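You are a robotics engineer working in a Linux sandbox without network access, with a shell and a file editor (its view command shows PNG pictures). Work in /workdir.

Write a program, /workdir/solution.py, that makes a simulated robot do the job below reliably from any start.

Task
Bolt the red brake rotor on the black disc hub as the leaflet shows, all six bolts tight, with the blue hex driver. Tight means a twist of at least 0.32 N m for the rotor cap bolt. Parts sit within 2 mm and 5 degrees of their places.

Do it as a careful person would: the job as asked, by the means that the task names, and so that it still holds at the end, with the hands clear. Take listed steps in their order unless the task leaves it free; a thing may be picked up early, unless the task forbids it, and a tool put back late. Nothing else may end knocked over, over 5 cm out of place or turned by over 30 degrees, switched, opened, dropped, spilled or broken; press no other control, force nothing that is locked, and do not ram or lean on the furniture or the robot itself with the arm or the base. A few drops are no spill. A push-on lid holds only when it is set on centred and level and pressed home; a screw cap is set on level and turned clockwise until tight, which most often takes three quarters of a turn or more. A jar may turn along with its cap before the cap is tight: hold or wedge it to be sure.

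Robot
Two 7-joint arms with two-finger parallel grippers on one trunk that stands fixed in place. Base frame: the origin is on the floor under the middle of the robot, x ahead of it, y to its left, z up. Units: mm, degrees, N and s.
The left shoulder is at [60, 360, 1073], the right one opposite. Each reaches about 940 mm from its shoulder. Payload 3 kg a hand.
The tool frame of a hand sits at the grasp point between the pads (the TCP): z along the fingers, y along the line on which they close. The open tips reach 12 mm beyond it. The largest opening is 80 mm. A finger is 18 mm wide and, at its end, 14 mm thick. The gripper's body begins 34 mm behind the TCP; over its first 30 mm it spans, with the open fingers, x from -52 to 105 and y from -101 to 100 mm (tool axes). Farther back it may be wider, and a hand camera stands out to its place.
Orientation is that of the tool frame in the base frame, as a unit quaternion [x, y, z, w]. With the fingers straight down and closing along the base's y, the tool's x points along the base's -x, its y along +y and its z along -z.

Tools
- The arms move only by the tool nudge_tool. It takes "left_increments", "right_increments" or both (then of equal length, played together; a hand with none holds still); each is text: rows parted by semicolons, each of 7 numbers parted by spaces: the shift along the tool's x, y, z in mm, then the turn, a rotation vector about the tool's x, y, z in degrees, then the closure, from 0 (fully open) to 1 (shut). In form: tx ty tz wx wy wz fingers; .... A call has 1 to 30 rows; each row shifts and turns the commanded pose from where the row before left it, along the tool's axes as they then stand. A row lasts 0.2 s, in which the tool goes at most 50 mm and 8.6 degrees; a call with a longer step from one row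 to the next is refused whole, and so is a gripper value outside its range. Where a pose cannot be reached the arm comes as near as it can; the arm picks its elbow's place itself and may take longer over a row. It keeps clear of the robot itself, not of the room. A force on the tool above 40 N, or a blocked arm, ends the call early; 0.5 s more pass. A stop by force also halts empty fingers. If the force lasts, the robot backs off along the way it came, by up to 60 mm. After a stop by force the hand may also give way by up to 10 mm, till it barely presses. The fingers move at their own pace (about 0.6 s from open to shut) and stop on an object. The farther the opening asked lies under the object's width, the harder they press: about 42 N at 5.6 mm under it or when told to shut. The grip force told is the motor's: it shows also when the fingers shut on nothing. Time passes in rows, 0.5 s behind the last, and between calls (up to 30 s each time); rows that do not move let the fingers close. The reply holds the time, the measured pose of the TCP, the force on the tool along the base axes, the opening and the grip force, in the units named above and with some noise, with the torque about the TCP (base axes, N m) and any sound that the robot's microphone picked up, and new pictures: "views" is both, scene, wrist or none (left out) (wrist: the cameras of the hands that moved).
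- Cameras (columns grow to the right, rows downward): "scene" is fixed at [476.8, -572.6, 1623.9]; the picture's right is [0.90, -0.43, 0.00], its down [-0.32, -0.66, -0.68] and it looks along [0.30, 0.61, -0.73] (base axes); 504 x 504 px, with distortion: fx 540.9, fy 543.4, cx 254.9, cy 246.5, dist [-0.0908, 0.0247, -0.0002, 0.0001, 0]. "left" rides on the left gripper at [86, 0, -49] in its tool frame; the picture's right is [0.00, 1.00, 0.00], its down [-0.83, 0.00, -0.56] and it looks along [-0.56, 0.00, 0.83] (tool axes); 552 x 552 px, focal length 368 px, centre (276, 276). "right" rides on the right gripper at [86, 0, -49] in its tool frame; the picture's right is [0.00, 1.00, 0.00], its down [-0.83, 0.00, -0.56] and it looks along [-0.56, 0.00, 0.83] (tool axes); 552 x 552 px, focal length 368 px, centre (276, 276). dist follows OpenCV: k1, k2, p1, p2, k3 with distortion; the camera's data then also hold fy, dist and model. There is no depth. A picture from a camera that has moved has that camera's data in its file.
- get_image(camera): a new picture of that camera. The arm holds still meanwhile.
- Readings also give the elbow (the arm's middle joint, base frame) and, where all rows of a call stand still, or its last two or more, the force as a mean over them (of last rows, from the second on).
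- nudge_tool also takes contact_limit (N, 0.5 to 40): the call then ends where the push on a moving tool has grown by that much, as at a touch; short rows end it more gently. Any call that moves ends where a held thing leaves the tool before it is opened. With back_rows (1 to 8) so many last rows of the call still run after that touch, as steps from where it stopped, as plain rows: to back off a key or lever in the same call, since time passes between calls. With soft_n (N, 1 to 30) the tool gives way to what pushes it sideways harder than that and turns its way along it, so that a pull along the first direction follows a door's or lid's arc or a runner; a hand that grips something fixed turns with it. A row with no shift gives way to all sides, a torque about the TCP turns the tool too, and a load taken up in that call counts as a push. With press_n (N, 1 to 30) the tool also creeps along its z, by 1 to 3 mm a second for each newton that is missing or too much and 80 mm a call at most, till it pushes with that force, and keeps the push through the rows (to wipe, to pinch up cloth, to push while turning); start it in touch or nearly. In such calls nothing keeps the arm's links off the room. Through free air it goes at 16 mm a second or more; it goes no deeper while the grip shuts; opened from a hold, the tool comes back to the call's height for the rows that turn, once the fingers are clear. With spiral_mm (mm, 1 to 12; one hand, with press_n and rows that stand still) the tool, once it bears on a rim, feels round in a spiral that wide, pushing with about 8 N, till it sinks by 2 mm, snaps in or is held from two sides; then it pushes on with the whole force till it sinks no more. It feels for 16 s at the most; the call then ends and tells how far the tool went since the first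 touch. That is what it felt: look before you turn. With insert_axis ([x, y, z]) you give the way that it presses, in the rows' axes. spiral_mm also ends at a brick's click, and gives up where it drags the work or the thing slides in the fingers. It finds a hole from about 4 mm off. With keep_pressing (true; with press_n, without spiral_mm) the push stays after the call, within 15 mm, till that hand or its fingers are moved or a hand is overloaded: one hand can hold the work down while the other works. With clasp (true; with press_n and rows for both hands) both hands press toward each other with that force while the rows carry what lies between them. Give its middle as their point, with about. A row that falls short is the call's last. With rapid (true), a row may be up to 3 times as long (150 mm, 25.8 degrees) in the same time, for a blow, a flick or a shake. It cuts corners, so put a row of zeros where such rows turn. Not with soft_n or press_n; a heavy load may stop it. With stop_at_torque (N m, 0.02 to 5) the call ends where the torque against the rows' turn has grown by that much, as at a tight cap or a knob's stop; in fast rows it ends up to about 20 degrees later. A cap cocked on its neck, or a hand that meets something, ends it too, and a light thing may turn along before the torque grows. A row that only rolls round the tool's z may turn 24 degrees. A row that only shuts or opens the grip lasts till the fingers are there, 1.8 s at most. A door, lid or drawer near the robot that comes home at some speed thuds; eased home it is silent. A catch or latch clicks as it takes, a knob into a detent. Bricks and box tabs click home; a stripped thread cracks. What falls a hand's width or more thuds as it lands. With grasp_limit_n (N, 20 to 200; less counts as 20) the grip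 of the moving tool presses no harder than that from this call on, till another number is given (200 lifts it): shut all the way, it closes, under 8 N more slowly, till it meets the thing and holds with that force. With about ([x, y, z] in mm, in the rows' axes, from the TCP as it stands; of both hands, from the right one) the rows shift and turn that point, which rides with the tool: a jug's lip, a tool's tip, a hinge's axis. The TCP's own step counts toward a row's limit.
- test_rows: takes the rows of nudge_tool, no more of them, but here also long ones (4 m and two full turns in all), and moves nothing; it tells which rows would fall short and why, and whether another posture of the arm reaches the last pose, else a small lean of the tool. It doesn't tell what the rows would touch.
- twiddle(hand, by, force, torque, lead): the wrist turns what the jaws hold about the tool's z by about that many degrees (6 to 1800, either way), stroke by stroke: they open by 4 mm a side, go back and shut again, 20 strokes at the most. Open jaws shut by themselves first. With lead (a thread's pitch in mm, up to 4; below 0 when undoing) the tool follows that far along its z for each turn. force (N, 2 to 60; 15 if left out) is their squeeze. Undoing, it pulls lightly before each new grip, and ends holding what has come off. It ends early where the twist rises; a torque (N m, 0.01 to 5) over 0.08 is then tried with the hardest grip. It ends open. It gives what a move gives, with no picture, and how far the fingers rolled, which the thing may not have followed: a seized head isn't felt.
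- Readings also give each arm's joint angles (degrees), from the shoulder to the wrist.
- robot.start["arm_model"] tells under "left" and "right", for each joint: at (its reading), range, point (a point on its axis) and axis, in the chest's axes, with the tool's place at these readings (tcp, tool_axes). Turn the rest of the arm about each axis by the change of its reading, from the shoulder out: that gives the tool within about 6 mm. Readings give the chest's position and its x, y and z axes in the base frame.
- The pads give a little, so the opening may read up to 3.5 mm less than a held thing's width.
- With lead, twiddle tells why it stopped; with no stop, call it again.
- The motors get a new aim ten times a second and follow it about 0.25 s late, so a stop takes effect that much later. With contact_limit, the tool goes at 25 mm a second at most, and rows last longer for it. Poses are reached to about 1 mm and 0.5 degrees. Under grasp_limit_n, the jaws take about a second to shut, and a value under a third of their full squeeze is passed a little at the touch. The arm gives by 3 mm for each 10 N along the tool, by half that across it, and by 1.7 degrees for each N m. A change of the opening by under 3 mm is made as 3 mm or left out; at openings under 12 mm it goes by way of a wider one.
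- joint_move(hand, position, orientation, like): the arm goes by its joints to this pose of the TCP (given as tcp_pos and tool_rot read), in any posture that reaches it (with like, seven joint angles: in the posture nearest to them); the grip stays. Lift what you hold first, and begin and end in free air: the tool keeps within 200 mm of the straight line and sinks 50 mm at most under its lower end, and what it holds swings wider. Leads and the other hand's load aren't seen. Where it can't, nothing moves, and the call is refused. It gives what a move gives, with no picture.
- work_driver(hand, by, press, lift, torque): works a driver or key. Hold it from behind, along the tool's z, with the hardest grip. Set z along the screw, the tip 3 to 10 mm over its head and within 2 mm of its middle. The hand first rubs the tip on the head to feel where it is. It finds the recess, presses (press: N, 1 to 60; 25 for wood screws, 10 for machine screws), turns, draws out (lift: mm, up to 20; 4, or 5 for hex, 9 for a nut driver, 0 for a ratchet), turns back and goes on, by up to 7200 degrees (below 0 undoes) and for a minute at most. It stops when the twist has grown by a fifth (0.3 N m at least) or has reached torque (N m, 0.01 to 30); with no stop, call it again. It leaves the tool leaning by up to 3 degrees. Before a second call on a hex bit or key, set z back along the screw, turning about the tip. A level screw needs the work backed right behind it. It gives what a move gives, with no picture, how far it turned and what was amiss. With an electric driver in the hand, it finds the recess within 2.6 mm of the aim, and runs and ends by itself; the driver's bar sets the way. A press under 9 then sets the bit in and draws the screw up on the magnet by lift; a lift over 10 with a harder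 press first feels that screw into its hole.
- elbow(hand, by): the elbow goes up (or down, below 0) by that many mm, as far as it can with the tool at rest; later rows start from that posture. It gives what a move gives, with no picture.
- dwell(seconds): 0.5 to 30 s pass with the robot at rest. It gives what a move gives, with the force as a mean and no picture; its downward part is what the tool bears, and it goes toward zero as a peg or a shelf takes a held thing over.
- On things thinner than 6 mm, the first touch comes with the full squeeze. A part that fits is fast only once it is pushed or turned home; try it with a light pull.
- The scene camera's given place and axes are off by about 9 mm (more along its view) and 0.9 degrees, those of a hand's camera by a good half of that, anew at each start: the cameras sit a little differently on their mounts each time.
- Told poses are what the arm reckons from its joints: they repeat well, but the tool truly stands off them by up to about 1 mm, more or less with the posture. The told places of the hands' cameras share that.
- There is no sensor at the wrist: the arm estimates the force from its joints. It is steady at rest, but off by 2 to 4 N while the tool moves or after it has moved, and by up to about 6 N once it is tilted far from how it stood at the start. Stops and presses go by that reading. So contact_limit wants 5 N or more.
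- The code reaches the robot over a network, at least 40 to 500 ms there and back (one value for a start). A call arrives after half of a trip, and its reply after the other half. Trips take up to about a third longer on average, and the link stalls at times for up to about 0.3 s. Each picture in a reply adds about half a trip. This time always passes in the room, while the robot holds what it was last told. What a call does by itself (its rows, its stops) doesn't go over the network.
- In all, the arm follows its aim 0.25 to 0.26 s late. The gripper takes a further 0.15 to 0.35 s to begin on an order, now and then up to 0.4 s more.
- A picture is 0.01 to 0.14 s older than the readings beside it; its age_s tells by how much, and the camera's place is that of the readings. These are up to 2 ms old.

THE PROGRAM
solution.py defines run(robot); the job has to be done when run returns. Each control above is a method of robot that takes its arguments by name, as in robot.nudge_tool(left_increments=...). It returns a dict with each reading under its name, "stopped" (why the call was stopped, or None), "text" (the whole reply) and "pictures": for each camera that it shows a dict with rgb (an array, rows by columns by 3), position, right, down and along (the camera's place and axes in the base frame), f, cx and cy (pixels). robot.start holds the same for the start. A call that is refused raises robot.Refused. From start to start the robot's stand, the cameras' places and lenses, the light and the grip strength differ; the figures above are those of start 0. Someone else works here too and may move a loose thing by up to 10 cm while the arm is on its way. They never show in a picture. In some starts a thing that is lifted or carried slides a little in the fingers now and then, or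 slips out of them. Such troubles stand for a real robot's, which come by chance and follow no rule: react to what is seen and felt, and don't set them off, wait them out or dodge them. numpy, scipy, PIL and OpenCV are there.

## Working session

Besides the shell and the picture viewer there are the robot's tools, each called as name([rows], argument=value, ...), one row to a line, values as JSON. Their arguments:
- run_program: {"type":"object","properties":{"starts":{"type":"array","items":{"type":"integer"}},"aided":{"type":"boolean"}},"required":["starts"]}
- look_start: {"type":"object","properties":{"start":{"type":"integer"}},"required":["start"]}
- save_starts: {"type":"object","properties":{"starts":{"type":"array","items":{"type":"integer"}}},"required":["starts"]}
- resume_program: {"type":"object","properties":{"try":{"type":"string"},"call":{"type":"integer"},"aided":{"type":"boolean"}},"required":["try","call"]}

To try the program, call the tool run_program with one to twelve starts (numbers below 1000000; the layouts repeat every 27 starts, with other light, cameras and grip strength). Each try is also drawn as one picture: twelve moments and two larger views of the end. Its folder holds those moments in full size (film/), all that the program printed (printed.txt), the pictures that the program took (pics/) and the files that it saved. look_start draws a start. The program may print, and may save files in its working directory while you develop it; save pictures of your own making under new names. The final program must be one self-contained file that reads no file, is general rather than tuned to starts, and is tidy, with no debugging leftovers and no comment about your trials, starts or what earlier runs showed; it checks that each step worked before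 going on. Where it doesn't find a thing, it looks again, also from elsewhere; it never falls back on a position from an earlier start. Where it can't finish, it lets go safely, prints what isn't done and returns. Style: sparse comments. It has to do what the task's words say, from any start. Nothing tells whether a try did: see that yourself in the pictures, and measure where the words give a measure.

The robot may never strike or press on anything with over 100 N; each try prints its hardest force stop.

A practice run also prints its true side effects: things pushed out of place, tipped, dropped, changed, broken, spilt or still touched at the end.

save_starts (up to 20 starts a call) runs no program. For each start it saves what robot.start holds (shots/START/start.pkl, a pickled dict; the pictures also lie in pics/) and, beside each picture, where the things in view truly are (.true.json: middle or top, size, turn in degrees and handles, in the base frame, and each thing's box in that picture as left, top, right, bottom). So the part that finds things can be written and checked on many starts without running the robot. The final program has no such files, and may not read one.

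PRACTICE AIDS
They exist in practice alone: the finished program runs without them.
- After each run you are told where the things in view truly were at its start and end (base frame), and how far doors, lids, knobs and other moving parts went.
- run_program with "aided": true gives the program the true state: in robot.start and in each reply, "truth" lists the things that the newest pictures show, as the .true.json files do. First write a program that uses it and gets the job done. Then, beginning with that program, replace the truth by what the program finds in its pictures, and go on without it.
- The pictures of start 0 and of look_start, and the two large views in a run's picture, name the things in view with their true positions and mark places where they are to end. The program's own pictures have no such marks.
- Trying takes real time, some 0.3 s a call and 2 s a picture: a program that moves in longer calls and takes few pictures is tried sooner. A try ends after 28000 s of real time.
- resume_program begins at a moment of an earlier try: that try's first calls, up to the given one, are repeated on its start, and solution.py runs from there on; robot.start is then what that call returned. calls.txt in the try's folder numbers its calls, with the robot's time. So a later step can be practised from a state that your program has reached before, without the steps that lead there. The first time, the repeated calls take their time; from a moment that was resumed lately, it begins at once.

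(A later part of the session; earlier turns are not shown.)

```bash
cd /workdir && sed -n 1,400p dev/e_job.py
```

```text
# ---------------------------------------------------------------- the job

PLATE = [((-57, 57), (-62, 62), (-400, 400))]
LEAFLET = np.vstack([box([63 + z / 2], range(-270, 151, 15), [z - 48]) for z in range(0, 266, 15)])
SHAPES = {
    'hub': np.vstack([circle(r, vec(z=z)) for r, z in ((5, 15), (9.5, 10), (16, 4), (18, -90))]
                     + [circle(29, vec(z=z)) for z in range(-72, 0, 11)]
                     + [box(np.linspace(-57, 57, 17), np.linspace(-62, 62, 17), [-101]) @ rot('z', -30)]),
    'rotor': np.vstack([circle(r, n=r) for r in (80, 65, 50, 35)]),
    'peg': np.vstack([cylinder(23, -20, -2), circle(12, vec(z=4))]),
    'rack': box((-7, 7), np.linspace(-82, 82, 25), (0, -10)),
    'bolt': np.vstack([cylinder(4, -HEAD_HEIGHT, 0), cylinder(2.5, -BOLT_LENGTH, -9)]),
    'driver': np.vstack([box(range(-39, 40, 6), (-8, 8), (-9.5, 9.5)), cylinder(5, -26, -16),
                         box([0], [0], range(-114, -9, 6))]),
    'block': np.vstack([box(*[range(-16, 17, 8)] * 2, (0, -20)), LEAFLET])}
LOOKOUTS = [(vec(), -10), (vec(0, 110), -40), (vec(0, -110), 30), (vec(100), 10), (vec(-100), 0)]
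DRIVING_RANGE = 754.0
RIM_GRIPS = [hand_pose(polar(71.2, a, z), a + side) @ Pose(vec(), spin(lean))
             for z, a, side, lean in product((2, 6, 9.7), range(17, 360, 60), (90, -90), (vec(), *circle(12, n=4)))]
ORDER = (0, 120, 240, 180, 60, 300)
BOLT_GRIPS = [(least, *grip) for least in (8, 4) for grip in ((0, 0), (8, 3.5), (15, 4))]
PECKS, BESIDE = [vec(), vec(), vec(0.7), vec(-0.7)], vec(0, 7)
STARTED, SOCKET, TIP_GAP, SAG = 10.0, 3.2, 0.8, 0.7
WOUND_BACK = 185
PINCHES = [(0, -5.5), (0, 0), (0, 5.5), (10, 0), (15, 5.5), (22, 5.5), (28, 5.5), (-20, -5.5), (-40, -5.5), (-50, -5.5)]
HANDLE_PINCHES = [Pose(vec(x) - TIP, rot('z', angle) @ rot('x', side)) @ Pose(vec(z=-6))
                  for x, angle, side in product((19, -19, 27, -27), range(0, 360, 20), (90, -90))]
SHOVES = list(product((0, 12, -12, 25, -25), (0, 3, -3), range(0, 360, 90), (0, 8, 15, 22, 28),
                      (15, -15, 27, -27, 39, -39)))
# The board's near right corner and its edges, and places to lay a thing down, in the rack's frame.
BOARD_CORNER, BOARD_HEIGHT = vec(-70, -110, -RACK_HEIGHT), 9.0
BOARD_EDGE = BOARD_CORNER + np.vstack([box([0], range(0, 560, 5), [0]), box(range(0, 240, 5), [0], [0])])
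FREE_SPOTS = [*box((45, 30, 60), (-70, -40, -10, 20), [-RACK_HEIGHT]), vec(20, -150, -RACK_HEIGHT - BOARD_HEIGHT)]
SPIRAL = sorted((vec(1.1 * (i + j / 2), 0.95 * j) for i, j in product(range(-4, 5), repeat=2)), key=level)[:37]
PATIENCE, STEPS = 12, 70


def over_head(head, yaw, pitch, offset):
    """The fingertips end just short of a bolt head's underside; the bolt lies offset toward the camera."""
    R = hand_pose(head, yaw, pitch).R
    depth = HEAD_HEIGHT - TIP_GAP - (9 - offset) * np.sin(np.radians(pitch))
    return Pose(head - UP * depth - R @ vec(offset, 0, FINGERTIP), R)


def seen(name, model, view, guesses, free=FLAT, reaches=(6, 4, 2.5, 2), least=0.45):
    """The model's pose in the picture, fitted from the first guess that leads to a good match, or else the best."""
    best, found = least, None
    for guess in guesses:
        pose = fit(model, [view], guess, free, reaches)
        score = match(model, [view], pose)
        if score >= best:
            best, found = score, pose
        if best > least + 0.12:
            break
    dbg('seen', name, found or pose, best if found else score, 'moved', (found or pose).p - guesses[0].p, 'tried', [g is guess for g in guesses].index(True))  #D
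    if not found:
        raise Trouble(f'the {name} is not where it should be')
    return found


def around(pose):
    return [pose.moved(shift) for shift in sorted(box(*[range(-6, 7, 3)] * 2, [0]), key=level)]


def slid(view, held, droops=(0,)):
    """The poses that a held thing may have come to in the fingers, the nearest first."""
    slides = sorted(box(droops, range(-24, 25, 4), (0, 4, 8, 12, -4)), key=lambda s: np.linalg.norm(s * [3, 1, 1]))
    return [view.tool @ Pose(vec(z=z), spin([x, y, 0])) @ held for x, y, z in slides]


def pinches_across(rod, spots, bite):
    """Pinches of a rod at these distances from its tip, which is its origin, each with a merit."""
    for spot, skew, (pitch, x) in product(spots, range(-180, 180, 15), PINCHES):
        R = hand_pose(rod.p, bearing(-rod.R[:, 2]) + skew, pitch).R
        merit = -spots.index(spot) - 3 * abs(R[:, 1] @ rod.R[:, 2]) - abs(pitch) / 20
        yield Pose(rod(UP * spot) - R @ vec(x, 0, bite), R), merit


def bolt_pinches(rod):
    return pinches_across(rod, (10.5, 6.5), 8.5)


def driver_pinches(rod):
    for grip in HANDLE_PINCHES:
        if (pick := rod @ grip).R[2, 2] < -0.85:
            yield pick, 10 - abs(grip.p[0]) / 4 - pick.tilt / 10
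    for bite in (5, 9):
        yield from pinches_across(rod, (50, 35, 70, 20, 10), bite)


def bolt_stances(toward_tip):
    """Turns of the hand that stand the held bolt upright, or nearly so."""
    pitch = np.degrees(np.arctan2(toward_tip[0], toward_tip[2]))
    leans = (0, 5, 9, 13) if abs(toward_tip[1]) < 0.05 and -95 < pitch < 55 else ()
    return [hand_pose(vec(), 0, pitch - np.sign(pitch) * lean).R for lean in leans]


def driver_stances(toward_tip):
    """With the fingers closed along the shaft, the hand on its side stands the driver upright."""
    return [rot('x', -90 * np.sign(toward_tip[1]))] if abs(toward_tip[1]) > 0.99 else []


# A fallen rod: the openings to take it and to let it sink home, how deep it is set in, and its best pinch.
Rod = namedtuple('Rod', 'name pinches stances gape release depth spot turn')
FALLEN_BOLT = Rod('bolt', bolt_pinches, bolt_stances, 17, 17, 4, 10.5, 0)
FALLEN_DRIVER = Rod('driver', driver_pinches, driver_stances, 30, 60, 28, -TIP[2], 90)


class Job:
    def __init__(self, robot):
        self.left, self.right = Arm(robot, 'left'), Arm(robot, 'right')
        self.at, self.board, self.home, self.first_hole = {}, None, None, None
        self.surveyed = self.mounted = self.inspected = False
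        self.slots, self.heights, self.tight, self.layings_made = list(SLOTS), [], 0, 0
        self.taken = self.place = self.bolt = self.handle = self.tip = None

    def next_step(self):
        due, started = 3 if self.tight < 3 else 6, len(self.heights)
        driving = self.surveyed and self.tight < due <= started
        if self.right.holds == 'driver':
            return self.tighten if driving and abs(self.handle.p[0]) < 13 else self.return_driver
        if not self.surveyed:
            return self.survey
        if self.tight == 6 and not self.inspected:
            return self.inspect
        if self.at['driver'].R[2, 2] < 0.94:
            return self.recover_driver
        if not self.mounted and self.hub_is_covered():
            return self.put_rotor_back
        if not self.mounted:
            return self.mount_rotor if self.room_for_hub(self.at['hub'].p) > -5 else self.move_hub
        if self.right.holds:
            return self.start_bolt
        if driving or abs(wrap(self.at['driver'].yaw - self.home.yaw, 180)) > 20:
            return self.take_driver
        if started + len(self.slots) < 6:
            return self.recover_bolt
        return self.take_bolt if started < 6 else None

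    def empty_slots(self):
        return [slot for slot in SLOTS[::-1] if all(level(slot - other) > 1 for other in self.slots)]

    def heads(self):
        return ([self.at['rack'](slot) + UP * HEAD_HEIGHT for slot in self.slots]
                + [self.hole(number, height) for number, height in enumerate(self.heights)])

    def obstacles(self, *without):
        things = [pose(SHAPES[name]) for name, pose in self.at.items() if name not in without]
        return np.vstack(things + [circle(4, head, 8) for head in self.heads()])

    def room(self, tool, opening, points):
        """The margin by which the hand clears these points and the board, here and on its way."""
        way = [tool.moved(UP * z) for z in ((0,) if tool.tilt < 45 else (0, 30, 60, 90))]
        body = min(*(hand_clearance(t, points) - 3 for t in way), tool(CORNERS)[:, 2].min() - self.board)
        return min(body - 3, finger_clearance(tool, opening, points) - 1)

    # ------------------------------------------------------------ finding

    def seek(self, name, arm, centre, find, measure):
        """Looks round centre from one side after another, until a close look bears out what was found."""
        views = []
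        for shift, roll in LOOKOUTS:
            views.append(arm.look_at(centre + shift, 380, roll))
            guess = find(views, centre + shift)
            pose = guess and measure(guess)
            if pose:
                self.at[name] = pose
                dbg(name, pose)  #D
                return pose
        raise Trouble(f'the {name} was not found')

    def seek_colour(self, name, arm, centre, mark, size, measure):
        def find(views, at):
            return len(views) > 1 and densest(views[-2:], mark, size, vec(at[0], at[1], centre[2]), (240, 240, 72))

        return self.seek(name, arm, centre, find, measure)

    def look_closely(self, p, distance, *without):
        """Four pictures of a point, from the sides where there is room for the hand and nothing is in the way."""
        arm, others = self.right, self.obstacles(*without)

        def serves(aim):
            tool, sight = arm.vantage(*aim), [((-8, 8), (-8, 8), (0, aim[1] - 20))]
            return self.room(tool, arm.opening, others) > 5 and gap(sight, (tool @ CAMERA).inverse()(others)) > 0

        sides = (filter(serves, ((p, distance + d, roll, pitch) for d in (0, 60, 120) for pitch in (0, 20)))
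                 for roll in range(-100, 190, 10))
        aims = [aim for side in sides if (aim := next(side, None))]
        dbg('aims', [a[1:] for a in aims[::3]])  #D
        return [arm.look_at(*aims[i]) for i in np.linspace(0, len(aims) - 1, min(4, len(aims)), dtype=int)]

    def calibrated(self, arm, model, views, guess):
        before = arm.mount.copy()
        pose = fit(model, views, guess, reaches=(8, 5, 3, 2), calibrate=True)
        dbg('cal', arm.mount, [match(model, [v], pose) for v in views])  #D
        if match(model, views, pose) > 0.5:
            return pose
        arm.mount[:] = before

    def locate_rotor(self, arm, centre, distance, turns):
        def measure(guess):
            views = arm.look_round(guess.p, distance, turns)
            guess = densest(views, RED, 30, guess.p, (48, 48, 48))
            guess = guess and hunt(views, ROTOR_SKETCH, guess.p, 30, 80, 40)
            dbg('hunted', guess)  #D
            if self.board is None or self.mounted:
                return guess and self.calibrated(arm, ROTOR, views, upright(guess.p, guess.yaw))
            if guess:
                facing = sorted(views, key=lambda v: unit(guess.p - v.camera().p) @ guess.R[:, 2])[:2]
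                pose = fit(ROTOR, facing, guess, FREE)
                return pose if match(ROTOR, facing, pose) > 0.45 else None

        return self.seek_colour('rotor', arm, centre, RED, 30, measure)

    def locate_rack(self, centre):
        def measure(guess):
            views = self.right.look_round(guess.p, 240, ((0, 15), (-50,), (60,)))
            guess = find_rack(views[0], guess.p, 30, self.board)
            guess = guess and fit(RACK, views[:1], guess, FLAT, (10, 6))
            if 'rack' not in self.at:
                return guess and self.calibrated(self.right, RACK, views, guess)
            pose = guess and fit(RACK, views, guess, FLAT)
            if pose and match(RACK, views, pose) > 0.4:
                self.slots += [slot for slot in self.empty_slots() if head_shows(views, pose(slot) + UP * HEAD_HEIGHT)]
                return pose

        return self.seek('rack', self.right, centre,
                         lambda views, at: find_rack(views[-1], at, 220, self.board), measure)

    def locate_driver(self, centre):
        def measure(guess):
            if guess.p[2] > self.board + 80:
                views = self.right.look_round(guess.p, 190, ((70,), (10,)))
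                guess = densest(views, BLUE, 15, guess.p, (40, 40, 40)) or guess
                guess = fit(HANDLE, views, hunt(views, HANDLE_SKETCH, guess.p, 25, 0, 100), reaches=(10, 6, 3, 2))
                dbg('handle', guess, match(HANDLE, views, guess))  #D
                if match(HANDLE, views, guess) > 0.5 and abs(guess(TIP)[2] - self.board) < 8:
                    return guess
            views = self.look_closely(guess.p, 220, 'driver')
            guess = densest(views, BLUE, 15, guess.p, (40, 40, 40))
            return guess and fit_fallen_driver(views, guess.p)

        return self.seek_colour('driver', self.right, centre, BLUE, 15, measure)

    def locate_bolt(self):
        """Looks on the board and the rotor for glints that are no known bolt, then closely at the brightest."""
        rack, rotor = self.at['rack'], self.at['rotor']
        grid = rack(box(np.arange(-110, 170, 2.5), np.arange(-200, 360, 2.5), np.r_[-24:12:3, 108:117:3]))
        radius = level(grid - rotor.p)
        grid = grid[np.where(grid[:, 2] > rotor.p[2], (radius > 15) & (radius < 82), radius > 70)]
        for head in self.heads():
            grid = grid[level(grid - head) > 9]
        for shift in (vec(), vec(0, -110), vec(0, 130)):
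            middle = vec(*(rack.p + rotor.p)[:2] / 2, self.board) + shift
            views = [self.right.look_at(middle, 320, roll) for roll in (-70, -10, 70, 140)]
            for _ in range(2):
                glints = np.sort([view.sample('glint', view.project(grid)) for view in views], 0)[1:].prod(0)
                p = grid[np.argmax(glints)]
                if glints.max() < 0.05 ** 3:
                    break
                score, bolt = fit_loose_bolt(self.look_closely(p, 140), p)
                dbg('glint', p, glints.max() ** (1 / 3), 'score', score, bolt(vec(z=-6.5)), bolt.R[:, 2])  #D
                if score > 8 and all(np.linalg.norm(bolt.p - head) > 7 for head in self.heads()):
                    return bolt
                grid = grid[np.linalg.norm(grid - p, axis=1) > 10]
        raise Trouble('a bolt was not found')

    def measure_hub(self, arm, guess):
        views = [arm.look_at(guess.p, 170, roll, 8) for roll in (-30, 30)]
        pose, square = fit_hub(views, guess), self.at['rack'].yaw - 30
        pose = upright(pose.p, square + wrap(pose.yaw - square, 60))
        dbg('hub', pose, match(HUB_HOLES, views, pose), match(HUB_BODY, views, pose))  #D
        return pose if match(HUB_HOLES, views, pose) > 0.45 else None

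    def locate_hub(self, arm, centre):
        z = self.board + HUB_HEIGHT
        return self.seek('hub', arm, vec(centre[0], centre[1], z - 40),
                         lambda views, at: find_hub(views[-1], at, 130, z), lambda guess: self.measure_hub(arm, guess))

    def locate_assembly(self):
        hub = self.at['hub']
        rotor = self.locate_rotor(self.right, hub.p, 190, ((10, 15), (-60,), (90,), (170,)))
        self.at['rotor'] = upright(rotor.p, hub.yaw + wrap(rotor.yaw - hub.yaw, 60))
        self.at['hub'] = self.at['rotor'].moved(-2 * UP)

    def hub_is_covered(self):
        offset = self.at['rotor'].p - self.at['hub'].p if 'hub' in self.at else vec(np.inf)
        return level(offset) < 90 and offset[2] > -25

    def survey(self):
        for arm in (self.left, self.right):
            if arm.holds != 'bolt':
                arm.let_go()
            arm.park()
            if not arm.holds:
                arm.open(68)
        if self.mounted:
            self.locate_assembly()
        else:
            rotor = self.locate_rotor(self.left, vec(720, 130, 870), 235, ((0, 12), (-50,), (50,)))
            self.board = self.at.setdefault('peg', rotor).p[2] - PEG_HEIGHT
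            self.left.floor = self.right.floor = self.board + HUB_HEIGHT + 38
            self.left.park()
        rack = self.locate_rack(vec(700, -170, self.board))
        driver = self.locate_driver(vec(rack.p[0] + 80, rack.p[1], self.board + 60))
        self.home = self.home or driver
        self.at.setdefault('block', upright(driver(TIP) + UP * BLOCK_HEIGHT, rack.yaw))
        if not self.hub_is_covered():
            self.locate_hub(self.right, self.at['hub'].p if 'hub' in self.at else (rotor.p + rack.p) / 2 + vec(30))
        self.surveyed = True

    # ------------------------------------------------------------ the hub

    def room_for_plate(self, p):
        swing, others = polar(8, bearing(p - self.right.shoulder)), self.obstacles('hub')
        return min(gap(PLATE, upright(at, self.at['hub'].yaw + 30).inverse()(others)) for at in (p, p + swing))

    def room_for_hub(self, p):
        """The least margin of the hub at p: to the driver's upright reach, the other things and the board's edge."""
        rack = self.at['rack']
        return min(DRIVING_RANGE - level(p - self.right.shoulder), min(level(p - rack(slot)) for slot in SLOTS) - 128,
                   level(p - self.at['block'].p) - 125, rack.inverse()(p)[0] + 42)

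    def move_hub(self):
        hub = self.at['hub']
        places = [p for p in hub.p + box(np.arange(-240, 121, 3), np.arange(-150, 151, 3), [0])
                  if DRIVING_RANGE - 50 < level(p - self.right.shoulder) < DRIVING_RANGE]
        margins = [min(self.room_for_hub(p), self.room_for_plate(p) - 5, 10) for p in places]
        margin, place = max(zip(margins, places), key=lambda pair: pair[0] - 0.01 * level(pair[1] - hub.p))
        dbg('place', place, margin)  #D
        if margin < -2:
            raise Trouble('there is no room for the hub within reach')
        corners = [hub.p + (place - hub.p) * share for share in (0.5, vec(1, 0), vec(0, 1))]
        corner = max(corners, key=lambda corner: min(self.room_for_plate(p) for end in (hub.p, place)
                                                     for p in np.linspace(corner, end, 6, endpoint=False)))
        self.carry_hub(hub, [corner, place])

    def carry_hub(self, hub, stations):
        """The hub is too heavy to pinch, so it hangs by its flange on the heels of the pads."""
        arm, others = self.right, self.obstacles('hub')

        def hook(yaw):
            R = hand_pose(hub.p, yaw, 40).R
            return Pose(hub.p + polar(-13.5, yaw, UNDER_FLANGE - 2.5) - R @ PAD_HEEL, R)

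        yaw = max((arm.yaw_at(hub.p, roll) for roll in (0, -20, 20, -40, 40)),
                  key=lambda yaw: min(hand_clearance(hook(yaw), others), 15, arm.spare(hook(yaw).moved(UP * 30))))
        ahead = polar(1, yaw)
        arm.open(80)
        arm.travel(hook(yaw) @ Pose(vec(z=-45)), hold=2)
        hub = seen('hub', FLANGES, arm.look(), [hub], (0, 1, 2), least=0.2)
        grip = hook(yaw)
        if arm.touch(grip, 3, 8):
            raise Trouble('the fingers met the hub')
        arm.settle(grip)
        try:
            arm.open(38)
            unloaded, grip = arm.force[2], grip.moved(3 * ahead)
            arm.go(grip.moved(UP * 2), grip.moved(UP * 28), mm=2, hold=3)
            dbg('borne', unloaded - arm.force[2], arm.width)  #D
            if arm.width > 46 or unloaded - arm.force[2] < 12:
                raise Trouble('the hub does not hang on the fingers')
            for station in stations:
                if arm.touch(grip.moved(station - hub.p + 21 * ahead + UP * 28), 5, 9, slack=6):
                    raise Trouble('the hub met something')
        finally:
            self.set_hub_down(Pose([*arm.aim.p[:2], grip.p[2]], grip.R), ahead)
        self.at['hub'] = hub.moved(stations[-1] - hub.p)

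    def set_hub_down(self, grip, ahead):
        """The hub hangs aslant and lands on its far edge; the hand comes back with it as it rights itself."""
        arm = self.right
        free = grip.moved(-28 * ahead - UP)
        if arm.pose.p[2] > grip.p[2] + 8:
            arm.go(grip.moved(UP * 22), grip.moved(UP * 8 - 24 * ahead), mm=1.5)
        arm.settle(free)
        for _ in range(3):
            if arm.pose.p[2] > free.p[2] + 1.5:
                arm.correct()
                arm.go(free, hold=2)
        arm.open(80)
        if arm.touch(free @ Pose(vec(z=-45)), 4, 7):
            raise Trouble('the fingers do not come free of the hub')

    # ------------------------------------------------------------ the rotor

    def take_rotor(self, seat):
        """Takes the rotor by its brake track, between two spokes; gives its pose in the hand."""
        arm, rotor, others = self.left, self.at['rotor'], self.obstacles('rotor')

        def merit(grip):
            pick, place = rotor @ grip, seat @ grip
            if not (arm.reaches(pick) and arm.reaches(place)) or lowest_fingertip(pick, 28) < self.board - 1:
                return -np.inf
            room = min(self.room(pick, 28, others), self.room(place, 28, others), 12)
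            return room - 0.02 * level(pick.p - arm.shoulder) - grip.p[2] - 2 * grip.tilt - 100 * (room < 0)

        arm.open(28)
```

```bash
cd /workdir && sed -n 401,900p dev/e_job.py
```

```text
        grips = sorted(RIM_GRIPS, key=merit, reverse=True)
        grip = next((g for g in grips if merit(g) > -100 and arm.manages(rotor @ g, seat @ g)), None)
        dbg('grip', grip, grip and merit(grip), merit(grips[0]))  #D
        if not grip:
            raise Trouble('there is no room for the hand at the rotor')
        arm.travel(rotor @ grip.moved(UP * 30), hold=2)
        rotor = seen('rotor', ROTOR, arm.look(), around(rotor), FREE)
        if arm.touch(rotor @ grip, 4, 8):
            raise Trouble('the fingers met the rotor')
        arm.shut('rotor', rotor(circle(80)))
        arm.go(arm.aim.moved(rotor.R[:, 2] * 20), mm=4)
        return grip.inverse()

    def carry_rotor(self, target):
        """Sets the rotor down at the target, turned as little as its six holes allow; gives the pose aimed at."""
        arm, yaw = self.left, self.at['rotor'].yaw
        seat = upright(target.p, yaw + wrap(target.yaw - yaw, 60))
        held = self.take_rotor(seat)
        arm.travel((seat @ held.inverse()).moved(UP * 30), mm=25, degrees=5, hold=2)
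        for height in (6, 4.5):
            view = arm.look()
            held = view.tool.inverse() @ seen('rotor', ROTOR, view, slid(view, held, (0, -5, 5)), FREE)
            arm.go((seat @ held.inverse()).moved(UP * height), mm=3, hold=2, contact_limit=7)
        arm.touch((seat @ held.inverse()).moved(-UP * 4), 0.6, 6)
        rest = arm.pose(held.p)[2] - seat.p[2]
        dbg('set', rest, arm.pose @ held)  #D
        if rest > 3.5:
            raise Trouble('the rotor does not come to rest')
        arm.ease()
        arm.open(27)
        arm.go(arm.aim.moved(UP * 25), mm=5)
        return seat

    def put_rotor_back(self):
        self.right.park()
        self.carry_rotor(self.at['peg'])
        self.surveyed = False

    def mount_rotor(self):
        arm, hub = self.left, self.at['hub']
        self.right.park()
        hub = self.at['hub'] = self.measure_hub(arm, hub) or self.locate_hub(arm, hub.p)
        if self.room_for_hub(hub.p) < -8:
            raise Trouble('the hub stands badly for the work')
        seat = self.carry_rotor(hub.moved(2 * UP))
        views = [arm.look_at(hub.p, 190, roll, 5) for roll in (-30, 30)]
        turned = [fit(ROTOR, views, seat.moved(0, UP * angle)) for angle in range(-30, 30, 5)]
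        rotor = fit(ROTOR, views, max(turned, key=lambda pose: match(ROTOR, views, pose)), FREE)
        cap = fit(CAP, views, hub, (0, 1))
        dbg('mounted', rotor, match(ROTOR, views, rotor), cap, match(CAP, views, cap), hub)  #D
        if match(ROTOR, views, rotor) < 0.45 or np.linalg.norm(rotor.p - cap.p - 2 * UP) > 1.2 or rotor.tilt > 1.5:
            raise Trouble('the rotor is not seated')
        if abs(wrap(rotor.yaw - hub.yaw, 60)) > 2:
            raise Trouble('the rotor has turned off the holes')
        self.at['rotor'], self.mounted = rotor, True
        self.first_hole = min(HOLES, key=lambda a: abs(wrap(hub.yaw + a - self.at['rack'].yaw + 90)))
        arm.park()
        self.locate_assembly()

    # ------------------------------------------------------------ the bolts

    def hole(self, number, height=0.0):
        """A point over one of the holes, that high above the rotor."""
        return self.at['rotor'](polar(HOLE_RADIUS, self.first_hole + ORDER[number], height))

    def see_rotor(self, view):
        turned = [self.at['rotor'].moved(0, UP * angle) for angle in (0, -3, 3, -6, 6)]
        self.at['rotor'] = seen('rotor', ROTOR, view, turned, LEVEL, least=0.42)

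    def see_rack(self, view):
        model = RACK + [head_at(slot + UP * HEAD_HEIGHT) for slot in self.slots]
        self.at['rack'] = seen('rack', model, view, around(self.at['rack']), least=0.4)

    def plan_bolt(self, head, neighbours):
        """How to take this bolt and how to hold it over its hole, clear of everything else."""
        arm, others, hole = self.right, self.obstacles(), self.hole(len(self.heights), STARTED)
        inward = bearing(self.at['rotor'].p - hole)
        for least, pitch, offset in BOLT_GRIPS:
            turns = (180, 170, 190) + (0, 10, -10) * (pitch == 0)
            places = {over_head(hole, inward + turn, pitch, offset): abs(wrap(turn, 180)) for turn in turns}
            picks = [over_head(head, self.at['rack'].yaw + yaw, pitch, offset) for yaw in range(0, 360, 10)
                     if abs(wrap(yaw - 90, 180)) > 15]
            rooms = {p: min(hand_clearance(p.moved(UP * z), others) for z in (0, 15)) for p in picks
                     if arm.reaches(p) and finger_clearance(p, 13.5, neighbours) > 1.9}
            plans = {(pick, place): min(room, 22) - abs(arm.split(pick) - arm.split(place))[6] / 40 - skew / 3
                     for pick, room in rooms.items() if room > least
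                     for place, skew in places.items() if arm.reaches(place)}
            if plans:
                dbg('plan', pitch, offset, max(rooms.values()), *max(plans, key=plans.get))  #D
                return max(plans, key=plans.get)
        raise Trouble('there is no room for the hand at the rack')

    def take_bolt(self):
        arm, rack = self.right, self.at['rack']
        slot, *others = sorted(self.slots, key=lambda slot: -level(rack(slot) - self.at['hub'].p))
        head = rack(slot) + UP * HEAD_HEIGHT
        neighbours = np.reshape([rack(circle(4, other + UP * 3)) for other in others], (-1, 3))
        pick, self.place = self.plan_bolt(head, neighbours)
        arm.open(13.5)
        arm.travel(pick.moved(UP * 16), hold=2)
        view = arm.look()
        self.see_rack(view)
        self.taken, self.slots = slot, others
        bolt = seen('bolt', HEAD, view, [Pose(self.at['rack'](slot) + UP * HEAD_HEIGHT)], (0, 1), (4, 2))
        pick = pick.moved(bolt.p - head)
        arm.go(pick.moved(UP * 3), mm=4)
        if not arm.touch(pick.moved(-UP * 4.5), 0.7) or abs(arm.pose.p[2] - pick.p[2] + TIP_GAP) > 2:
            raise Trouble('the rack was not felt where it was seen')
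        dbg('felt', arm.pose.p - pick.p)  #D
        bolt.p[2] += arm.pose.p[2] - pick.p[2] + TIP_GAP
        arm.ease(TIP_GAP)
        arm.shut('bolt', bolt.p)
        self.bolt = Pose(arm.pose.inverse()(bolt.p - UP * SAG) * [1, 0, 1], self.place.R.T)
        arm.go(arm.aim.moved(UP * 13), mm=3)

    def lower_bolt(self, R, mouth, see, depth):
        """Feels the held bolt into the hole at mouth() and lets go of it there; tells whether it went in."""
        arm = self.right

        def tip_at(point):
            return Pose(mouth()(point) + UP * BOLT_LENGTH - R @ self.bolt.p, R)

        def hover(height):
            # The tip is to show against the plain surface round the hole, and past the axle if the hand is pitched.
            pitch = Pose(vec(), R).tilt
            return tip_at(vec(0, min(pitch, 11), height)) @ Pose(vec(1 + pitch / 5))

        arm.travel(hover(5), mm=30, hold=2)
        flat = tip_at(vec()).p[2]
        for attempt, miss in enumerate(PECKS):
            if attempt:
                # The camera can't tell a bolt that has slid down from one that is off sideways, so its height is felt.
                arm.go(tip_at(UP * 6), tip_at(BESIDE + UP * 6), mm=3)
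                if not arm.touch(tip_at(BESIDE - UP * 6), 0.6):
                    break
                flat = arm.pose.p[2]
                dbg('flat', tip_at(vec()).p[2] - flat, arm.width)  #D
                arm.go(tip_at(BESIDE + UP * 12), hover(12), hover(5.5), mm=4, hold=2)
            view = arm.look()
            see(view)
            self.see_bolt(view, mouth().p[2] + view.tool.p[2] - flat if attempt else None)
            arm.settle(tip_at(miss + UP * 3))
            arm.touch(tip_at(miss - UP * (depth + 3)), 0.6)
            dbg('depth', flat - arm.pose.p[2], arm.pose.p - tip_at(miss).p, self.bolt)  #D
            if flat - arm.pose.p[2] > depth - 1.5:
                arm.open(13.5)
                arm.go(arm.pose.moved(UP * 22), mm=4)
                return True
        arm.go(arm.pose.moved(UP * 8), mm=3)
        return False

    def see_bolt(self, view, tip_height):
        bolt = view.tool @ self.bolt
        if tip_height:
            bolt.p[2] = tip_height + BOLT_LENGTH
        view.hide(bolt(cylinder(3.5, -HEAD_HEIGHT, 0)))
        shanks = [bolt.moved(polar(x, view.tool.yaw)) for x in (0, -2, 2, -4)]
        self.bolt = view.tool.inverse() @ seen('bolt', SHANK, view, shanks, (0, 1), (5, 3, 2), 0.2)
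        self.bolt.p[1] /= 2

    def start_bolt(self):
        def mouth():
            hole = self.hole(len(self.heights))
            return upright(hole, bearing(hole - self.at['rotor'].p))

        if not self.lower_bolt(self.place.R, mouth, self.see_rotor, 3):
            self.return_bolt()
            self.mounted = bool(self.heights)
            raise Trouble('the bolt does not enter its hole')
        self.check_bolt()

    def return_bolt(self):
        if self.lower_bolt(self.right.source.R, lambda: self.at['rack'] @ Pose(self.taken), self.see_rack, 6):
            self.slots.append(self.taken)

    def check_bolt(self):
        arm, number = self.right, len(self.heights)
        above = Pose(self.hole(number, STARTED + 22) - self.place.R @ self.bolt.p, self.place.R)
        arm.go(above, hold=2)
        view = arm.look()
        self.see_rotor(view)
        head = self.hole(number, STARTED)
        if level(seen('bolt', RECESS, view, [Pose(head)], (0, 1), (4, 2), 0.35).p - head) > 2.2:
            raise Trouble('the bolt does not stand in its hole')
        self.heights.append(STARTED)

    # ------------------------------------------------------------ the driver

    def see_driver(self, view, free=(0, 1, 2)):
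        """Finds the driver in the hand: its handle, its tip, and from both its lean."""
        for _ in range(3):
            handle = seen('driver', HANDLE, view, slid(view, self.handle)[:None if 2 in free else 1], free, least=0.35)
            ends = (handle @ Pose(TIP + vec(x)) for x in (0, shaft_end(view, handle)))
            tips = [fit(SHAFT, [view], end, (0, 1), (4, 2)) for end in ends]
            poses = [handle.moved(0, np.degrees(np.cross(unit(tip.p - handle.p), handle.R[:, 2]))) for tip in tips]
            kept, swung = (match(HANDLE, [view], fit(HANDLE, [view], p, free)) + 0.2 * tip_shows(view, p)
                           for p in poses)
            self.handle = view.tool.inverse() @ poses[int(swung > kept + 0.06)]
        self.tip = self.handle(TIP)
        dbg('driver', self.handle, self.tip)  #D

    def take_driver(self):
        """Takes the handle by its middle or, if it leans on something, near an end, to stand it in its block first."""
        arm, driver, others = self.right, self.at['driver'], self.obstacles('driver')

        def merit(grip):
            room = min(hand_clearance(grip, others), 20) + 20 * min(finger_clearance(grip, 40, others), 3)
            return room + arm.split(grip)[6] / 200 - abs(offsets[grip])

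        hands = {hand_pose(driver.p, driver.yaw + turn) @ Pose(vec(-x)): x for turn in (0, 180) for x in (0, 26, -26)}
        offsets = {arm.leaned(hand, hand(-TIP)): x for hand, x in hands.items()}
        grip = max(filter(arm.can_roll, offsets), key=merit)
        self.handle = Pose(vec(offsets[grip]), DOWN)
        arm.open(40)
        arm.travel(arm.leaned(grip.moved(UP * 40), grip.p), hold=2)
        self.at['driver'] = seen('driver', HANDLE, arm.look(), around(driver))
        grip = self.at['driver'] @ driver.inverse() @ grip
        if arm.touch(grip, 5, 8):
            raise Trouble('the fingers met the driver')
        arm.shut('driver', self.at['driver'](TIP))
        tip, self.tip = self.at['driver'](TIP), self.handle(TIP)
        arm.go(*(arm.leaned(grip.moved(UP * z), tip + UP * z) for z in (20, 40, 64)), mm=6, hold=2)
        self.see_driver(arm.look())

    def over_screw(self, point):
        """The hand, wound back for a stroke, with the tip at this point."""
        arm = self.right
        R = hand_pose(point, arm.yaw_at(point, WOUND_BACK)).R
        return arm.leaned(Pose(point - R @ self.tip + UP * 4, R), point).moved(-UP * 4)

    def torque_up(self, slack_width):
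        """Turns on in small steps until the handle prises the fingers apart or the twist is high."""
        arm = self.right
        rest = arm.twist
        for _ in range(10):
            if not arm.can_roll(arm.aim @ Pose(vec(), rot('z', 3.5))):
                break
            arm.roll(3.5, self.tip, 4, after=3)
            if arm.width > slack_width + 0.25 or arm.twist - rest > 0.75:
                return True
        return False

    def draw_bit(self, unwind):
        """A bit under twist sticks in its socket: unwind it first, and pull no harder than a touch."""
        arm = self.right
        for turn in (unwind, 4, -8, 12):
            arm.roll(-turn, self.tip, 6, after=1)
            if not arm.touch(arm.pose.moved(UP * 8), 2, 7):
                return
        raise Trouble('the bit sticks in the bolt')

    def aim_driver(self, number):
        """A picture leaves the driver's depth in the fingers vague, so its tip feels the rotor between two bolts."""
        arm = self.right

        def look(point, free):
            arm.go(self.over_screw(point), mm=4, hold=2)
            view = arm.look()
            self.see_rotor(view)
            self.see_driver(view, free)

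        spot = self.at['rotor'](polar(24, self.first_hole + ORDER[number] + 30))
        arm.go(self.over_screw(arm.aim(self.tip) * [1, 1, 0] + UP * (spot[2] + 18)), mm=4)
        look(spot + UP * 18, (0, 1, 2))
        if not arm.touch(self.over_screw(spot - UP * 7), 1.5):
            raise Trouble('the driver does not meet the rotor')
        dbg('felt tip', arm.pose(self.tip) - spot)  #D
        self.handle.p[2] += arm.pose(self.tip)[2] - self.hole(number)[2]
        self.tip = self.handle(TIP)
        arm.go(self.over_screw(spot + UP * (STARTED + 4)), mm=4)
        look(self.hole(number, STARTED + 3), (0, 1))
        if abs(self.handle.p[2]) > 6 or self.handle.tilt > 2.5:
            raise Trouble('the driver has slid in the fingers')

    def tighten(self):
        arm, number, sunk = self.right, self.tight, False
        arm.travel(self.over_screw(self.hole(number, 28)), mm=30)
        for _ in range(16):
            before, arm.aim.p[2] = self.heights[number], arm.pose.p[2]
            if not sunk:
                self.aim_driver(number)
                slack_width = arm.width
            goal = self.over_screw(self.hole(number, before + 2.5))
            arm.aim.p[2] = arm.pose.p[2]
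            arm.settle(goal)
            angle, step, torque = (300, 20, 0.6) if before > HEAD_HEIGHT + 1.5 else (240, 9, 0.35)
            stopped = arm.roll(angle, self.tip, step, before=[0] * 3, press_n=6, stop_at_torque=torque)
            height = arm.pose(self.tip)[2] + SOCKET - self.hole(number)[2]
            dbg('stroke', before, height, stopped)  #D
            if stopped and abs(height - HEAD_HEIGHT) < 2.3 and self.torque_up(slack_width):
                self.tight, self.heights[number] = number + 1, HEAD_HEIGHT
                return self.draw_bit(11)
            sunk = 0.15 < before - height < 3.2
            if sunk:
                self.heights[number] = height
            if stopped:
                self.draw_bit(4)
            arm.roll(arm.split(arm.aim)[6] - arm.split(goal)[6], self.tip, 24, before=[0 if stopped else -10.5, 0])
        raise Trouble('the driver does not take the bolt')

    def return_driver(self):
        arm = self.right
        yaw = arm.split(arm.source)[6]
        R = rot('z', yaw + wrap(self.home.yaw - yaw, 180))

        def at(depth):
            tip = self.at['block'].p - UP * depth
            return arm.leaned(Pose(tip, R) @ Pose(-TIP) @ self.handle.inverse(), tip)

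        arm.travel(at(-26), mm=30, hold=2)
        view = arm.look()
        self.see_driver(view)
        mouth = seen('block', BLOCK, view, around(self.at['block']))
        for miss in [vec(), *circle(1.2, n=4)]:
            self.at['block'] = mouth.moved(miss)
            arm.settle(at(-3))
            if not arm.touch(at(6), 1):
                break
            arm.go(at(-3))
        else:
            raise Trouble('the driver does not enter its block')
        arm.go(at(20), at(BLOCK_HEIGHT - 3), mm=4, contact_limit=8)
        arm.touch(at(BLOCK_HEIGHT + 3), 1)
        dbg('stowed', arm.pose(self.tip) - self.at['block'].p)  #D
        arm.open(40)
        arm.go(arm.leaned(arm.aim.moved(UP * 35), arm.aim.p), mm=8)
        self.at['driver'] = self.home

    # ------------------------------------------------------------ fallen things

    def height_of(self, tool, opening, body):
        """How high the fingertips are above the board or the table, or above what else the body lies on."""
        tips = fingertips(tool, opening)
        x, y, _ = self.at['rack'].inverse()(tips).T
        off_board = (x < BOARD_CORNER[0] - 2) | (y < BOARD_CORNER[1] - 2)
        return np.min(tips[:, 2] - np.maximum(body[:, 2].min(), self.board - BOARD_HEIGHT * off_board))

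    def pinches(self, kind, rod, body, others):
        """The pinches of a fallen rod that have room, the best first."""
        others, merits = others[others[:, 2] > body[:, 2].min() + 2], {}
        for pick, merit in kind.pinches(rod):
            lift = max(0, 0.3 - self.height_of(pick, kind.gape, body))
            pick.p[2] += lift
            room = self.room(pick, kind.gape, others) if lift < 3.5 and self.right.reaches(pick) else -1
            if room > 0 and self.room(pick, kind.gape, body) > 0.5:
                merits[pick] = min(room, 8) + merit
        return sorted(merits, key=merits.get, reverse=True)

    def stowings(self, kind, rod, picks, others, mouth):
        """Picks, each with a pose of the hand that stands the rod over a hole with its tip free to go in."""
        arm, others = self.right, others[level(others - mouth) > 23]
        for pick in picks:
            held = pick.inverse() @ rod
            for stance in kind.stances(-held.R[:, 2]):
                places = [upright(mouth, yaw) @ Pose(-stance @ held.p, stance) for yaw in range(0, 360, 10)]
                sunk = {p: p.moved(-UP * kind.depth) for p in places if arm.reaches(p) and not arm.sags(p)}
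                rooms = {p: self.room(low, kind.release, others) for p, low in sunk.items()
                         if lowest_fingertip(low, kind.release) > mouth[2]}
                yield from ((pick, p) for p in sorted(rooms, key=rooms.get, reverse=True) if rooms[p] > 0)

    def layings(self, kind, rod, body, picks, others):
        """Picks, each with a pose of the hand that lays the rod down in the open, where it can be pinched well."""
        def slope(pick, pitch):
            return abs(hand_pose(vec(), 0, pitch).R[2] @ pick.R.T @ rod.R[:, 2]) // 0.3

        pitches = np.roll((0, 15, -20, 22, -40), self.layings_made)
        for pick, pitch in sorted(product(picks, pitches), key=lambda pair: slope(*pair)):
            for spot, yaw in product(self.at['rack'](FREE_SPOTS), range(0, 360, 30)):
                place = hand_pose(spot, yaw, pitch)
                laid = (place @ pick.inverse())(body)
                drop = UP * (spot[2] - min(laid[:, 2].min(), lowest_fingertip(place, kind.gape)))
                place = place.moved(drop)
                lying = place @ pick.inverse() @ rod
                again = [hand_pose(lying(UP * kind.spot), bearing(-lying.R[:, 2]) + kind.turn + turn)
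                         for turn in (0, 20, -20)]
                if (all(self.right.reaches(p) and self.room(p, kind.gape, others) > 4 for p in (place, *again))
                        and cdist(laid + drop, others).min() > 8 and self.at['rack'].inverse()(laid)[:, 0].min() > -60):
                    yield pick, place

    def shoving(self, body, push, others):
        """An opening and a pose from which one finger can push a small thing that way."""
        ground, way = body[:, 2].min(), bearing(push)
        others = others[(others[:, 2] > ground + 2) & (level(others - body[0]) < 260)]
        for skew, aside, turn, pitch, y in SHOVES:
            R, opening = hand_pose(push, way + turn + skew, pitch).R, 2 * abs(y) - 10
            start = Pose(body.mean(0) + polar(aside, way + 90) - 11 * unit(push) - R @ vec(0, y, FINGERTIP), R)
            start.p[2] += ground + 1.2 - lowest_fingertip(start, opening)
            if self.room(start.moved(push), opening, others) > 0:
                while finger_clearance(start, opening, body) < 1.5:
                    start.p -= 2 * unit(push)
                stages = (start.moved(push * share) for share in np.linspace(0, 1, 12))
                if all(self.right.reaches(p) and self.room(p, opening, others) > 0 for p in stages):
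                    return opening, start

    def shove(self, kind, rod, body, others):
        """Pushes a thing along the ground to where there is more room to pinch it."""
        arm, rack, middle = self.right, self.at['rack'], body.mean(0)
        low = others[abs(others[:, 2] - middle[2] - 8) < 11]

        def is_free(push):
            x, y, _ = rack.inverse()(middle + push)
            track = np.linspace(middle, middle + push)
            return x > -55 and abs(y + 110) > 15 and cdist(track[:, :2], low[:, :2]).min(initial=9) > 3

        def merit(push):
            grips = len(self.pinches(kind, rod.moved(push), body + push, others))
            return min(grips, 20) + level(middle + push - self.at['hub'].p) / 8 - level(push) / 10

        pushes = (polar(length, rack.yaw + way) for length in (25, 55, 100) for way in range(0, 360, 15))
        for push in sorted(filter(is_free, pushes), key=merit, reverse=True):
            opening, start = self.shoving(body, push, others) or (None, None)
            if start and arm.manages(start, start.moved(push)):
                dbg('shove', push, merit(push), opening, start)  #D
                arm.open(opening)
                arm.travel(start @ Pose(vec(z=-25)), hold=2)
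                arm.go(start.moved(UP * 3), mm=3, contact_limit=7)
                arm.touch(start.moved(-UP * 4), 0.7)
                arm.go(Pose([*start.p[:2], arm.pose.p[2] + 1.5], start.R))
                arm.go(arm.aim.moved(push), mm=3, contact_limit=8)
                arm.go(arm.aim.moved(-3 * unit(push)), arm.aim.moved(-3 * unit(push)) @ Pose(vec(z=-45)), mm=4)
                return arm.open(68)
        raise Trouble('there is no room for the hand where the part has fallen')

    def pick_up(self, pick, gape, body):
        arm = self.right
        arm.open(gape)
        arm.travel(pick @ Pose(vec(z=-20)), hold=2)
        arm.go(pick.moved(UP * 3), mm=3, contact_limit=7)
        feels_ground = self.height_of(pick, gape, body) < 1
        if arm.touch(pick.moved(-UP * 3.5 * feels_ground), 0.7, slack=0.7 if feels_ground else 1.5):
            dbg('felt', arm.pose.p - pick.p)  #D
            arm.ease(0.4)
        else:
            arm.settle(pick)
        arm.shut('fallen part', body)
        if np.ptp(body, axis=0).max() > 50:
            # A long thing may reach under the rotor.
            high, way = pick.moved(UP * 45), bearing(self.at['rack'](FREE_SPOTS[0]) - pick.p)
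            distance = np.clip(150 - level(body - self.at['hub'].p).min(), 0, 90)
            arm.go(high, high.moved(polar(distance, way)), mm=5, contact_limit=8)
        else:
            arm.go(arm.aim @ Pose(vec(z=-20)), mm=4)

    def peck(self, place, depth):
        """Feels the level beside the hole, then pecks round the place until the tip sinks below it."""
        arm, beside = self.right, self.at['rack'].R @ BESIDE
        arm.travel(place.moved(beside + UP * 10), mm=25, hold=2)
        if arm.touch(place.moved(beside - UP * 8), 0.7):
            dbg('flat', arm.pose.p - place.p)  #D
            place = Pose([*place.p[:2], arm.pose.p[2]], place.R)
            for miss in SPIRAL:
                arm.go(arm.pose.moved(UP * 2.5), place.moved(miss + UP * 2.5), mm=3, hold=1)
                arm.touch(place.moved(miss - UP * depth), 0.7)
                dbg('peck', miss[:2], place.p[2] - arm.pose.p[2])  #D
                if place.p[2] - arm.pose.p[2] > depth / 2:
                    return
        raise Trouble('the hole was not felt')

    def retrieve(self, kind, rod, body, mouth):
        """Stands a fallen thing in a hole, or else brings it where that can be done at a later go."""
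        def feasible(plans):
            return next((plan for plan in islice(plans, 40) if arm.manages(*plan)), None)

        arm, others = self.right, np.vstack([self.obstacles(kind.name), self.at['rack'](BOARD_EDGE)])
        picks = self.pinches(kind, rod, body, others)
        stowing = feasible(self.stowings(kind, rod, picks, others, mouth))
        plan = stowing or feasible(self.layings(kind, rod, body, picks, others))
        dbg('retrieve', len(picks), bool(stowing), plan)  #D
        if not plan:
            return self.shove(kind, rod, body, others)
        pick, place = plan
        self.pick_up(pick, kind.gape, body)
        if stowing:
            self.peck(place, kind.depth)
        else:
            self.layings_made += 1
            arm.travel(place.moved(UP * 10), mm=25, hold=2)
            arm.touch(place.moved(-UP * 4), 1)
        arm.open(kind.release if stowing else kind.gape)
        arm.go(arm.pose @ Pose(vec(z=-45)), mm=5)
        arm.open(68)

    def recover_bolt(self):
        bolt, rack, empty = self.locate_bolt(), self.at['rack'], self.empty_slots()
        found = [slot for slot in empty if np.linalg.norm(bolt.p - rack(slot) - UP * HEAD_HEIGHT) < 3]
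        if found:
            self.slots += found
        elif np.linalg.norm(bolt.p - self.hole(len(self.heights), STARTED)) < 2.2:
            self.heights.append(STARTED)
        else:
            self.retrieve(FALLEN_BOLT, bolt @ Pose(-UP * BOLT_LENGTH), bolt(SHAPES['bolt']), rack(empty[0]))
            self.locate_rack(vec(*rack.p[:2], self.board))

    def recover_driver(self):
        driver, block = self.at['driver'], self.at['block']
        self.retrieve(FALLEN_DRIVER, driver @ Pose(TIP), driver(SHAPES['driver']), block.p)
        self.locate_driver(block.p + vec(-40, 0, 20))

    # ------------------------------------------------------------ the end
```

```bash
cd /workdir && sed -n 901,960p dev/e_job.py; cat dev/z_debug.py; cat dev/rec.sh
```

```text
    def inspect(self):
        views = [self.right.look_at(self.at['rotor'].p, 150, roll) for roll in (-30, 60, 150)]
        self.at['rotor'] = fit(ROTOR, views, self.at['rotor'])
        for number in range(6):
            heads = [fit(HEAD, views, Pose(self.hole(number, z)), (0, 1, 2), (4, 2)) for z in (HEAD_HEIGHT, STARTED)]
            head = max(heads, key=lambda head: match(HEAD, views, head))
            self.heights[number] = head.p[2] - self.hole(number)[2]
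            dbg('head', number, head.p - self.hole(number), match(HEAD, views, head))  #D
            if match(HEAD, views, head) < 0.3 or self.heights[number] > HEAD_HEIGHT + 1.2:
                self.tight = min(self.tight, number)
        if self.tight < 6:
            raise Trouble('a bolt is not down on the rotor')
        self.inspected = True

    def finish(self):
        left, right = self.left, self.right
        put_back = {'bolt': [self.return_bolt], 'driver': [self.return_driver]}.get(right.holds, [])
        for action in (left.let_go, left.park, *put_back, right.let_go, right.park):
            try:
                action()
            except (Trouble, right.robot.Refused) as trouble:
                print(f'{action.__name__}: {trouble}')
        if not self.mounted:
            print('Not done: the rotor is not on the hub and no bolt is in.')
        elif not self.inspected:
            print(f'Not done: {len(self.heights)} of the 6 bolts are in and {self.tight} are tight.')
        elif self.next_step():
            print('The six bolts are tight, but the driver may not be back in its block.')
        else:
            print('Done: the rotor is on the hub and its six bolts are tight.')


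def run(robot):
    job, troubles = Job(robot), 0
    for step in islice(iter(job.next_step, None), STEPS):
        try:
            step()
            mark(job, step.__name__)  #D
        except (Trouble, robot.Refused) as trouble:
            print(f'{step.__name__}: {trouble}')
            troubles += 1
            job.surveyed = False
            for arm in (job.left, job.right):
                arm.aim = arm.pose
            failed(job, trouble)  #D
            if troubles == PATIENCE:
                break
    job.finish()


# ---------------------------------------------------------------- development only
import pickle, sys, time, traceback
np.set_printoptions(suppress=True, precision=2, linewidth=220)
LOG, STATE = [], {'calls': 0, 'time': 0.0, 'seen': set(), 'out': open('trace.txt', 'w')}
Pose.__repr__ = lambda s: '<%.2f %.2f %.2f y%.2f t%.2f>' % (*s.p, s.yaw, s.tilt)


def dbg(*items):
    def show(v):
        return '%.2f' % v if isinstance(v, float) else '[%s]' % ' '.join(map(show, v)) if isinstance(v, (list, tuple)) else str(v)
    print('%4d %6.1f' % (STATE['calls'], STATE['time']), *map(show, items), file=STATE['out'], flush=True)


class Spy:
    def __init__(self, robot):
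        self.robot, self.start, self.Refused = robot, robot.start, robot.Refused

    def __getattr__(self, name):
        def call(**kw):
            reply = getattr(self.robot, name)(**kw)
            STATE['calls'] += 1
            STATE['time'] = reply.get('time', STATE['time'])
            STATE['reply'] = reply
            if name == 'get_image':
                STATE['picture'] = reply['pictures'][kw['camera']]
                STATE['truth'] = reply.get('truth', [])
            return reply
        return call


_send, _look = Arm.send, Arm.look


def send(self, rows, **options):
    try:
        return _send(self, rows, **options)
    finally:
        r, s = STATE['reply'], self.side
        dbg('   ', s[0], sys._getframe(1).f_code.co_name, len(rows), self.pose, 'e', self.pose.p - self.aim.p, 'f', r[s + '_ft_force'], 'tw', float(self.twist), 'w', self.width, 'g', r[s + '_grasp_force'],
            (r['stopped'] or '')[:100], 'OUT OF REACH' * ('out of reach' in r['text']), *[l for l in r['text'].split('\n') if 'sound' in l or 'first touch' in l])


def look(self):
    aim = self.aim
    view = _look(self)
    dbg('    look', len(LOG), 'e', view.tool.p - aim.p, Rotation.from_matrix(view.tool.R @ aim.R.T).as_rotvec(degrees=True))
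    LOG.append(dict(side=self.side, tcp=view.tool.p, mount=self.mount.copy(), width=self.width, truth=STATE['truth'], where=sys._getframe(1).f_code.co_name))
    pickle.dump(dict(LOG[-1], picture=STATE['picture']), open('v%03d.pkl' % (len(LOG) - 1), 'wb'))
    for t in STATE['truth']:
        key = str((t['name'], t['centre'], t.get('yaw'), t.get('tilt')))
        if key not in STATE['seen'] and any(w in t['name'] for w in ('brake rotor', 'hub', 'hex', 'bolt')) and t['centre'][2] != 825:
            STATE['seen'].add(key)
            dbg('        TRUE', t['name'], t['centre'], t.get('yaw'), t.get('tilt'), t.get('foot_top_z'))
    return view


Arm.send, Arm.look = send, look


def failed(job, trouble):
    dbg('##### TROUBLE', trouble)
    print('at call', STATE['calls'], STATE['time'])
    mark(job, 'trouble')
    for camera in ('scene', 'right'):
        for t in job.right.robot.get_image(camera=camera).get('truth', []):
            dbg('        NOW', t['name'], t['centre'], t.get('yaw'), t.get('tilt'), t.get('foot_top_z')) if any(w in t['name'] for w in ('red brake', 'hub', 'hex', 'bolt')) and t['centre'][2] != 825 else 0


def mark(job, name):
    dbg('=====', name)
    def plain(v):
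        return ('Pose', v.p, v.R) if isinstance(v, Pose) else {k: plain(x) for k, x in v.items()} if isinstance(v, dict) else v
    state = {k: plain(v) for k, v in vars(job).items() if not isinstance(v, Arm)}
    for arm in (job.left, job.right):
        state[arm.side] = {k: plain(v) for k, v in vars(arm).items() if k != 'robot'}
    pickle.dump((STATE['calls'], state), open('state_%04d_%s.pkl' % (STATE['calls'], name), 'wb'))


def restored(robot, state):
    def rich(v):
        return Pose(*v[1:]) if isinstance(v, tuple) and v and isinstance(v[0], str) and v[0] == 'Pose' else {k: rich(x) for k, x in v.items()} if isinstance(v, dict) else v
    STATE['calls'], state = state
    job = _Job.__new__(_Job)
    for side in ('left', 'right'):
        arm = Arm.__new__(Arm)
        vars(arm).update(rich(state.pop(side)), robot=robot)
        setattr(job, side, arm)
    vars(job).update(rich(state))
    return job


_run, _Job = run, Job


def run(robot):
    _run(Spy(robot))
#!/bin/bash
# rec.sh RUN: recovery digest
for d in /workdir/runs/$1_start*; do echo "--- ${d##*start}"; grep -E "DROPPED|glint|retrieve|shove|peck|TROUBLE|NOW rotor cap|NOW blue.*[1-9][0-9] \[|fallen|== start_bolt" $d/trace.txt | awk '/DROPPED/{p=1} p' | awk '{if ($3=="peck") {n++; last=$NF; next} if (n) {print "            " n " pecks " last; n=0} if ($3=="NOW" && prev=="NOW") next; prev=$3; print}' | sed -E 's/ +/ /g; s/(\.[0-9])[0-9]+/\1/g; s/^ ?([0-9]+) [0-9.]+ /\1 /; s/glint \[[^]]*\]/glint/; s/NOW rotor cap bolt/NOW/; s/##### TROUBLE/##/' | grep -v "## the bolt is not in the fingers" | cut -c1-${2:-110}; done
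```

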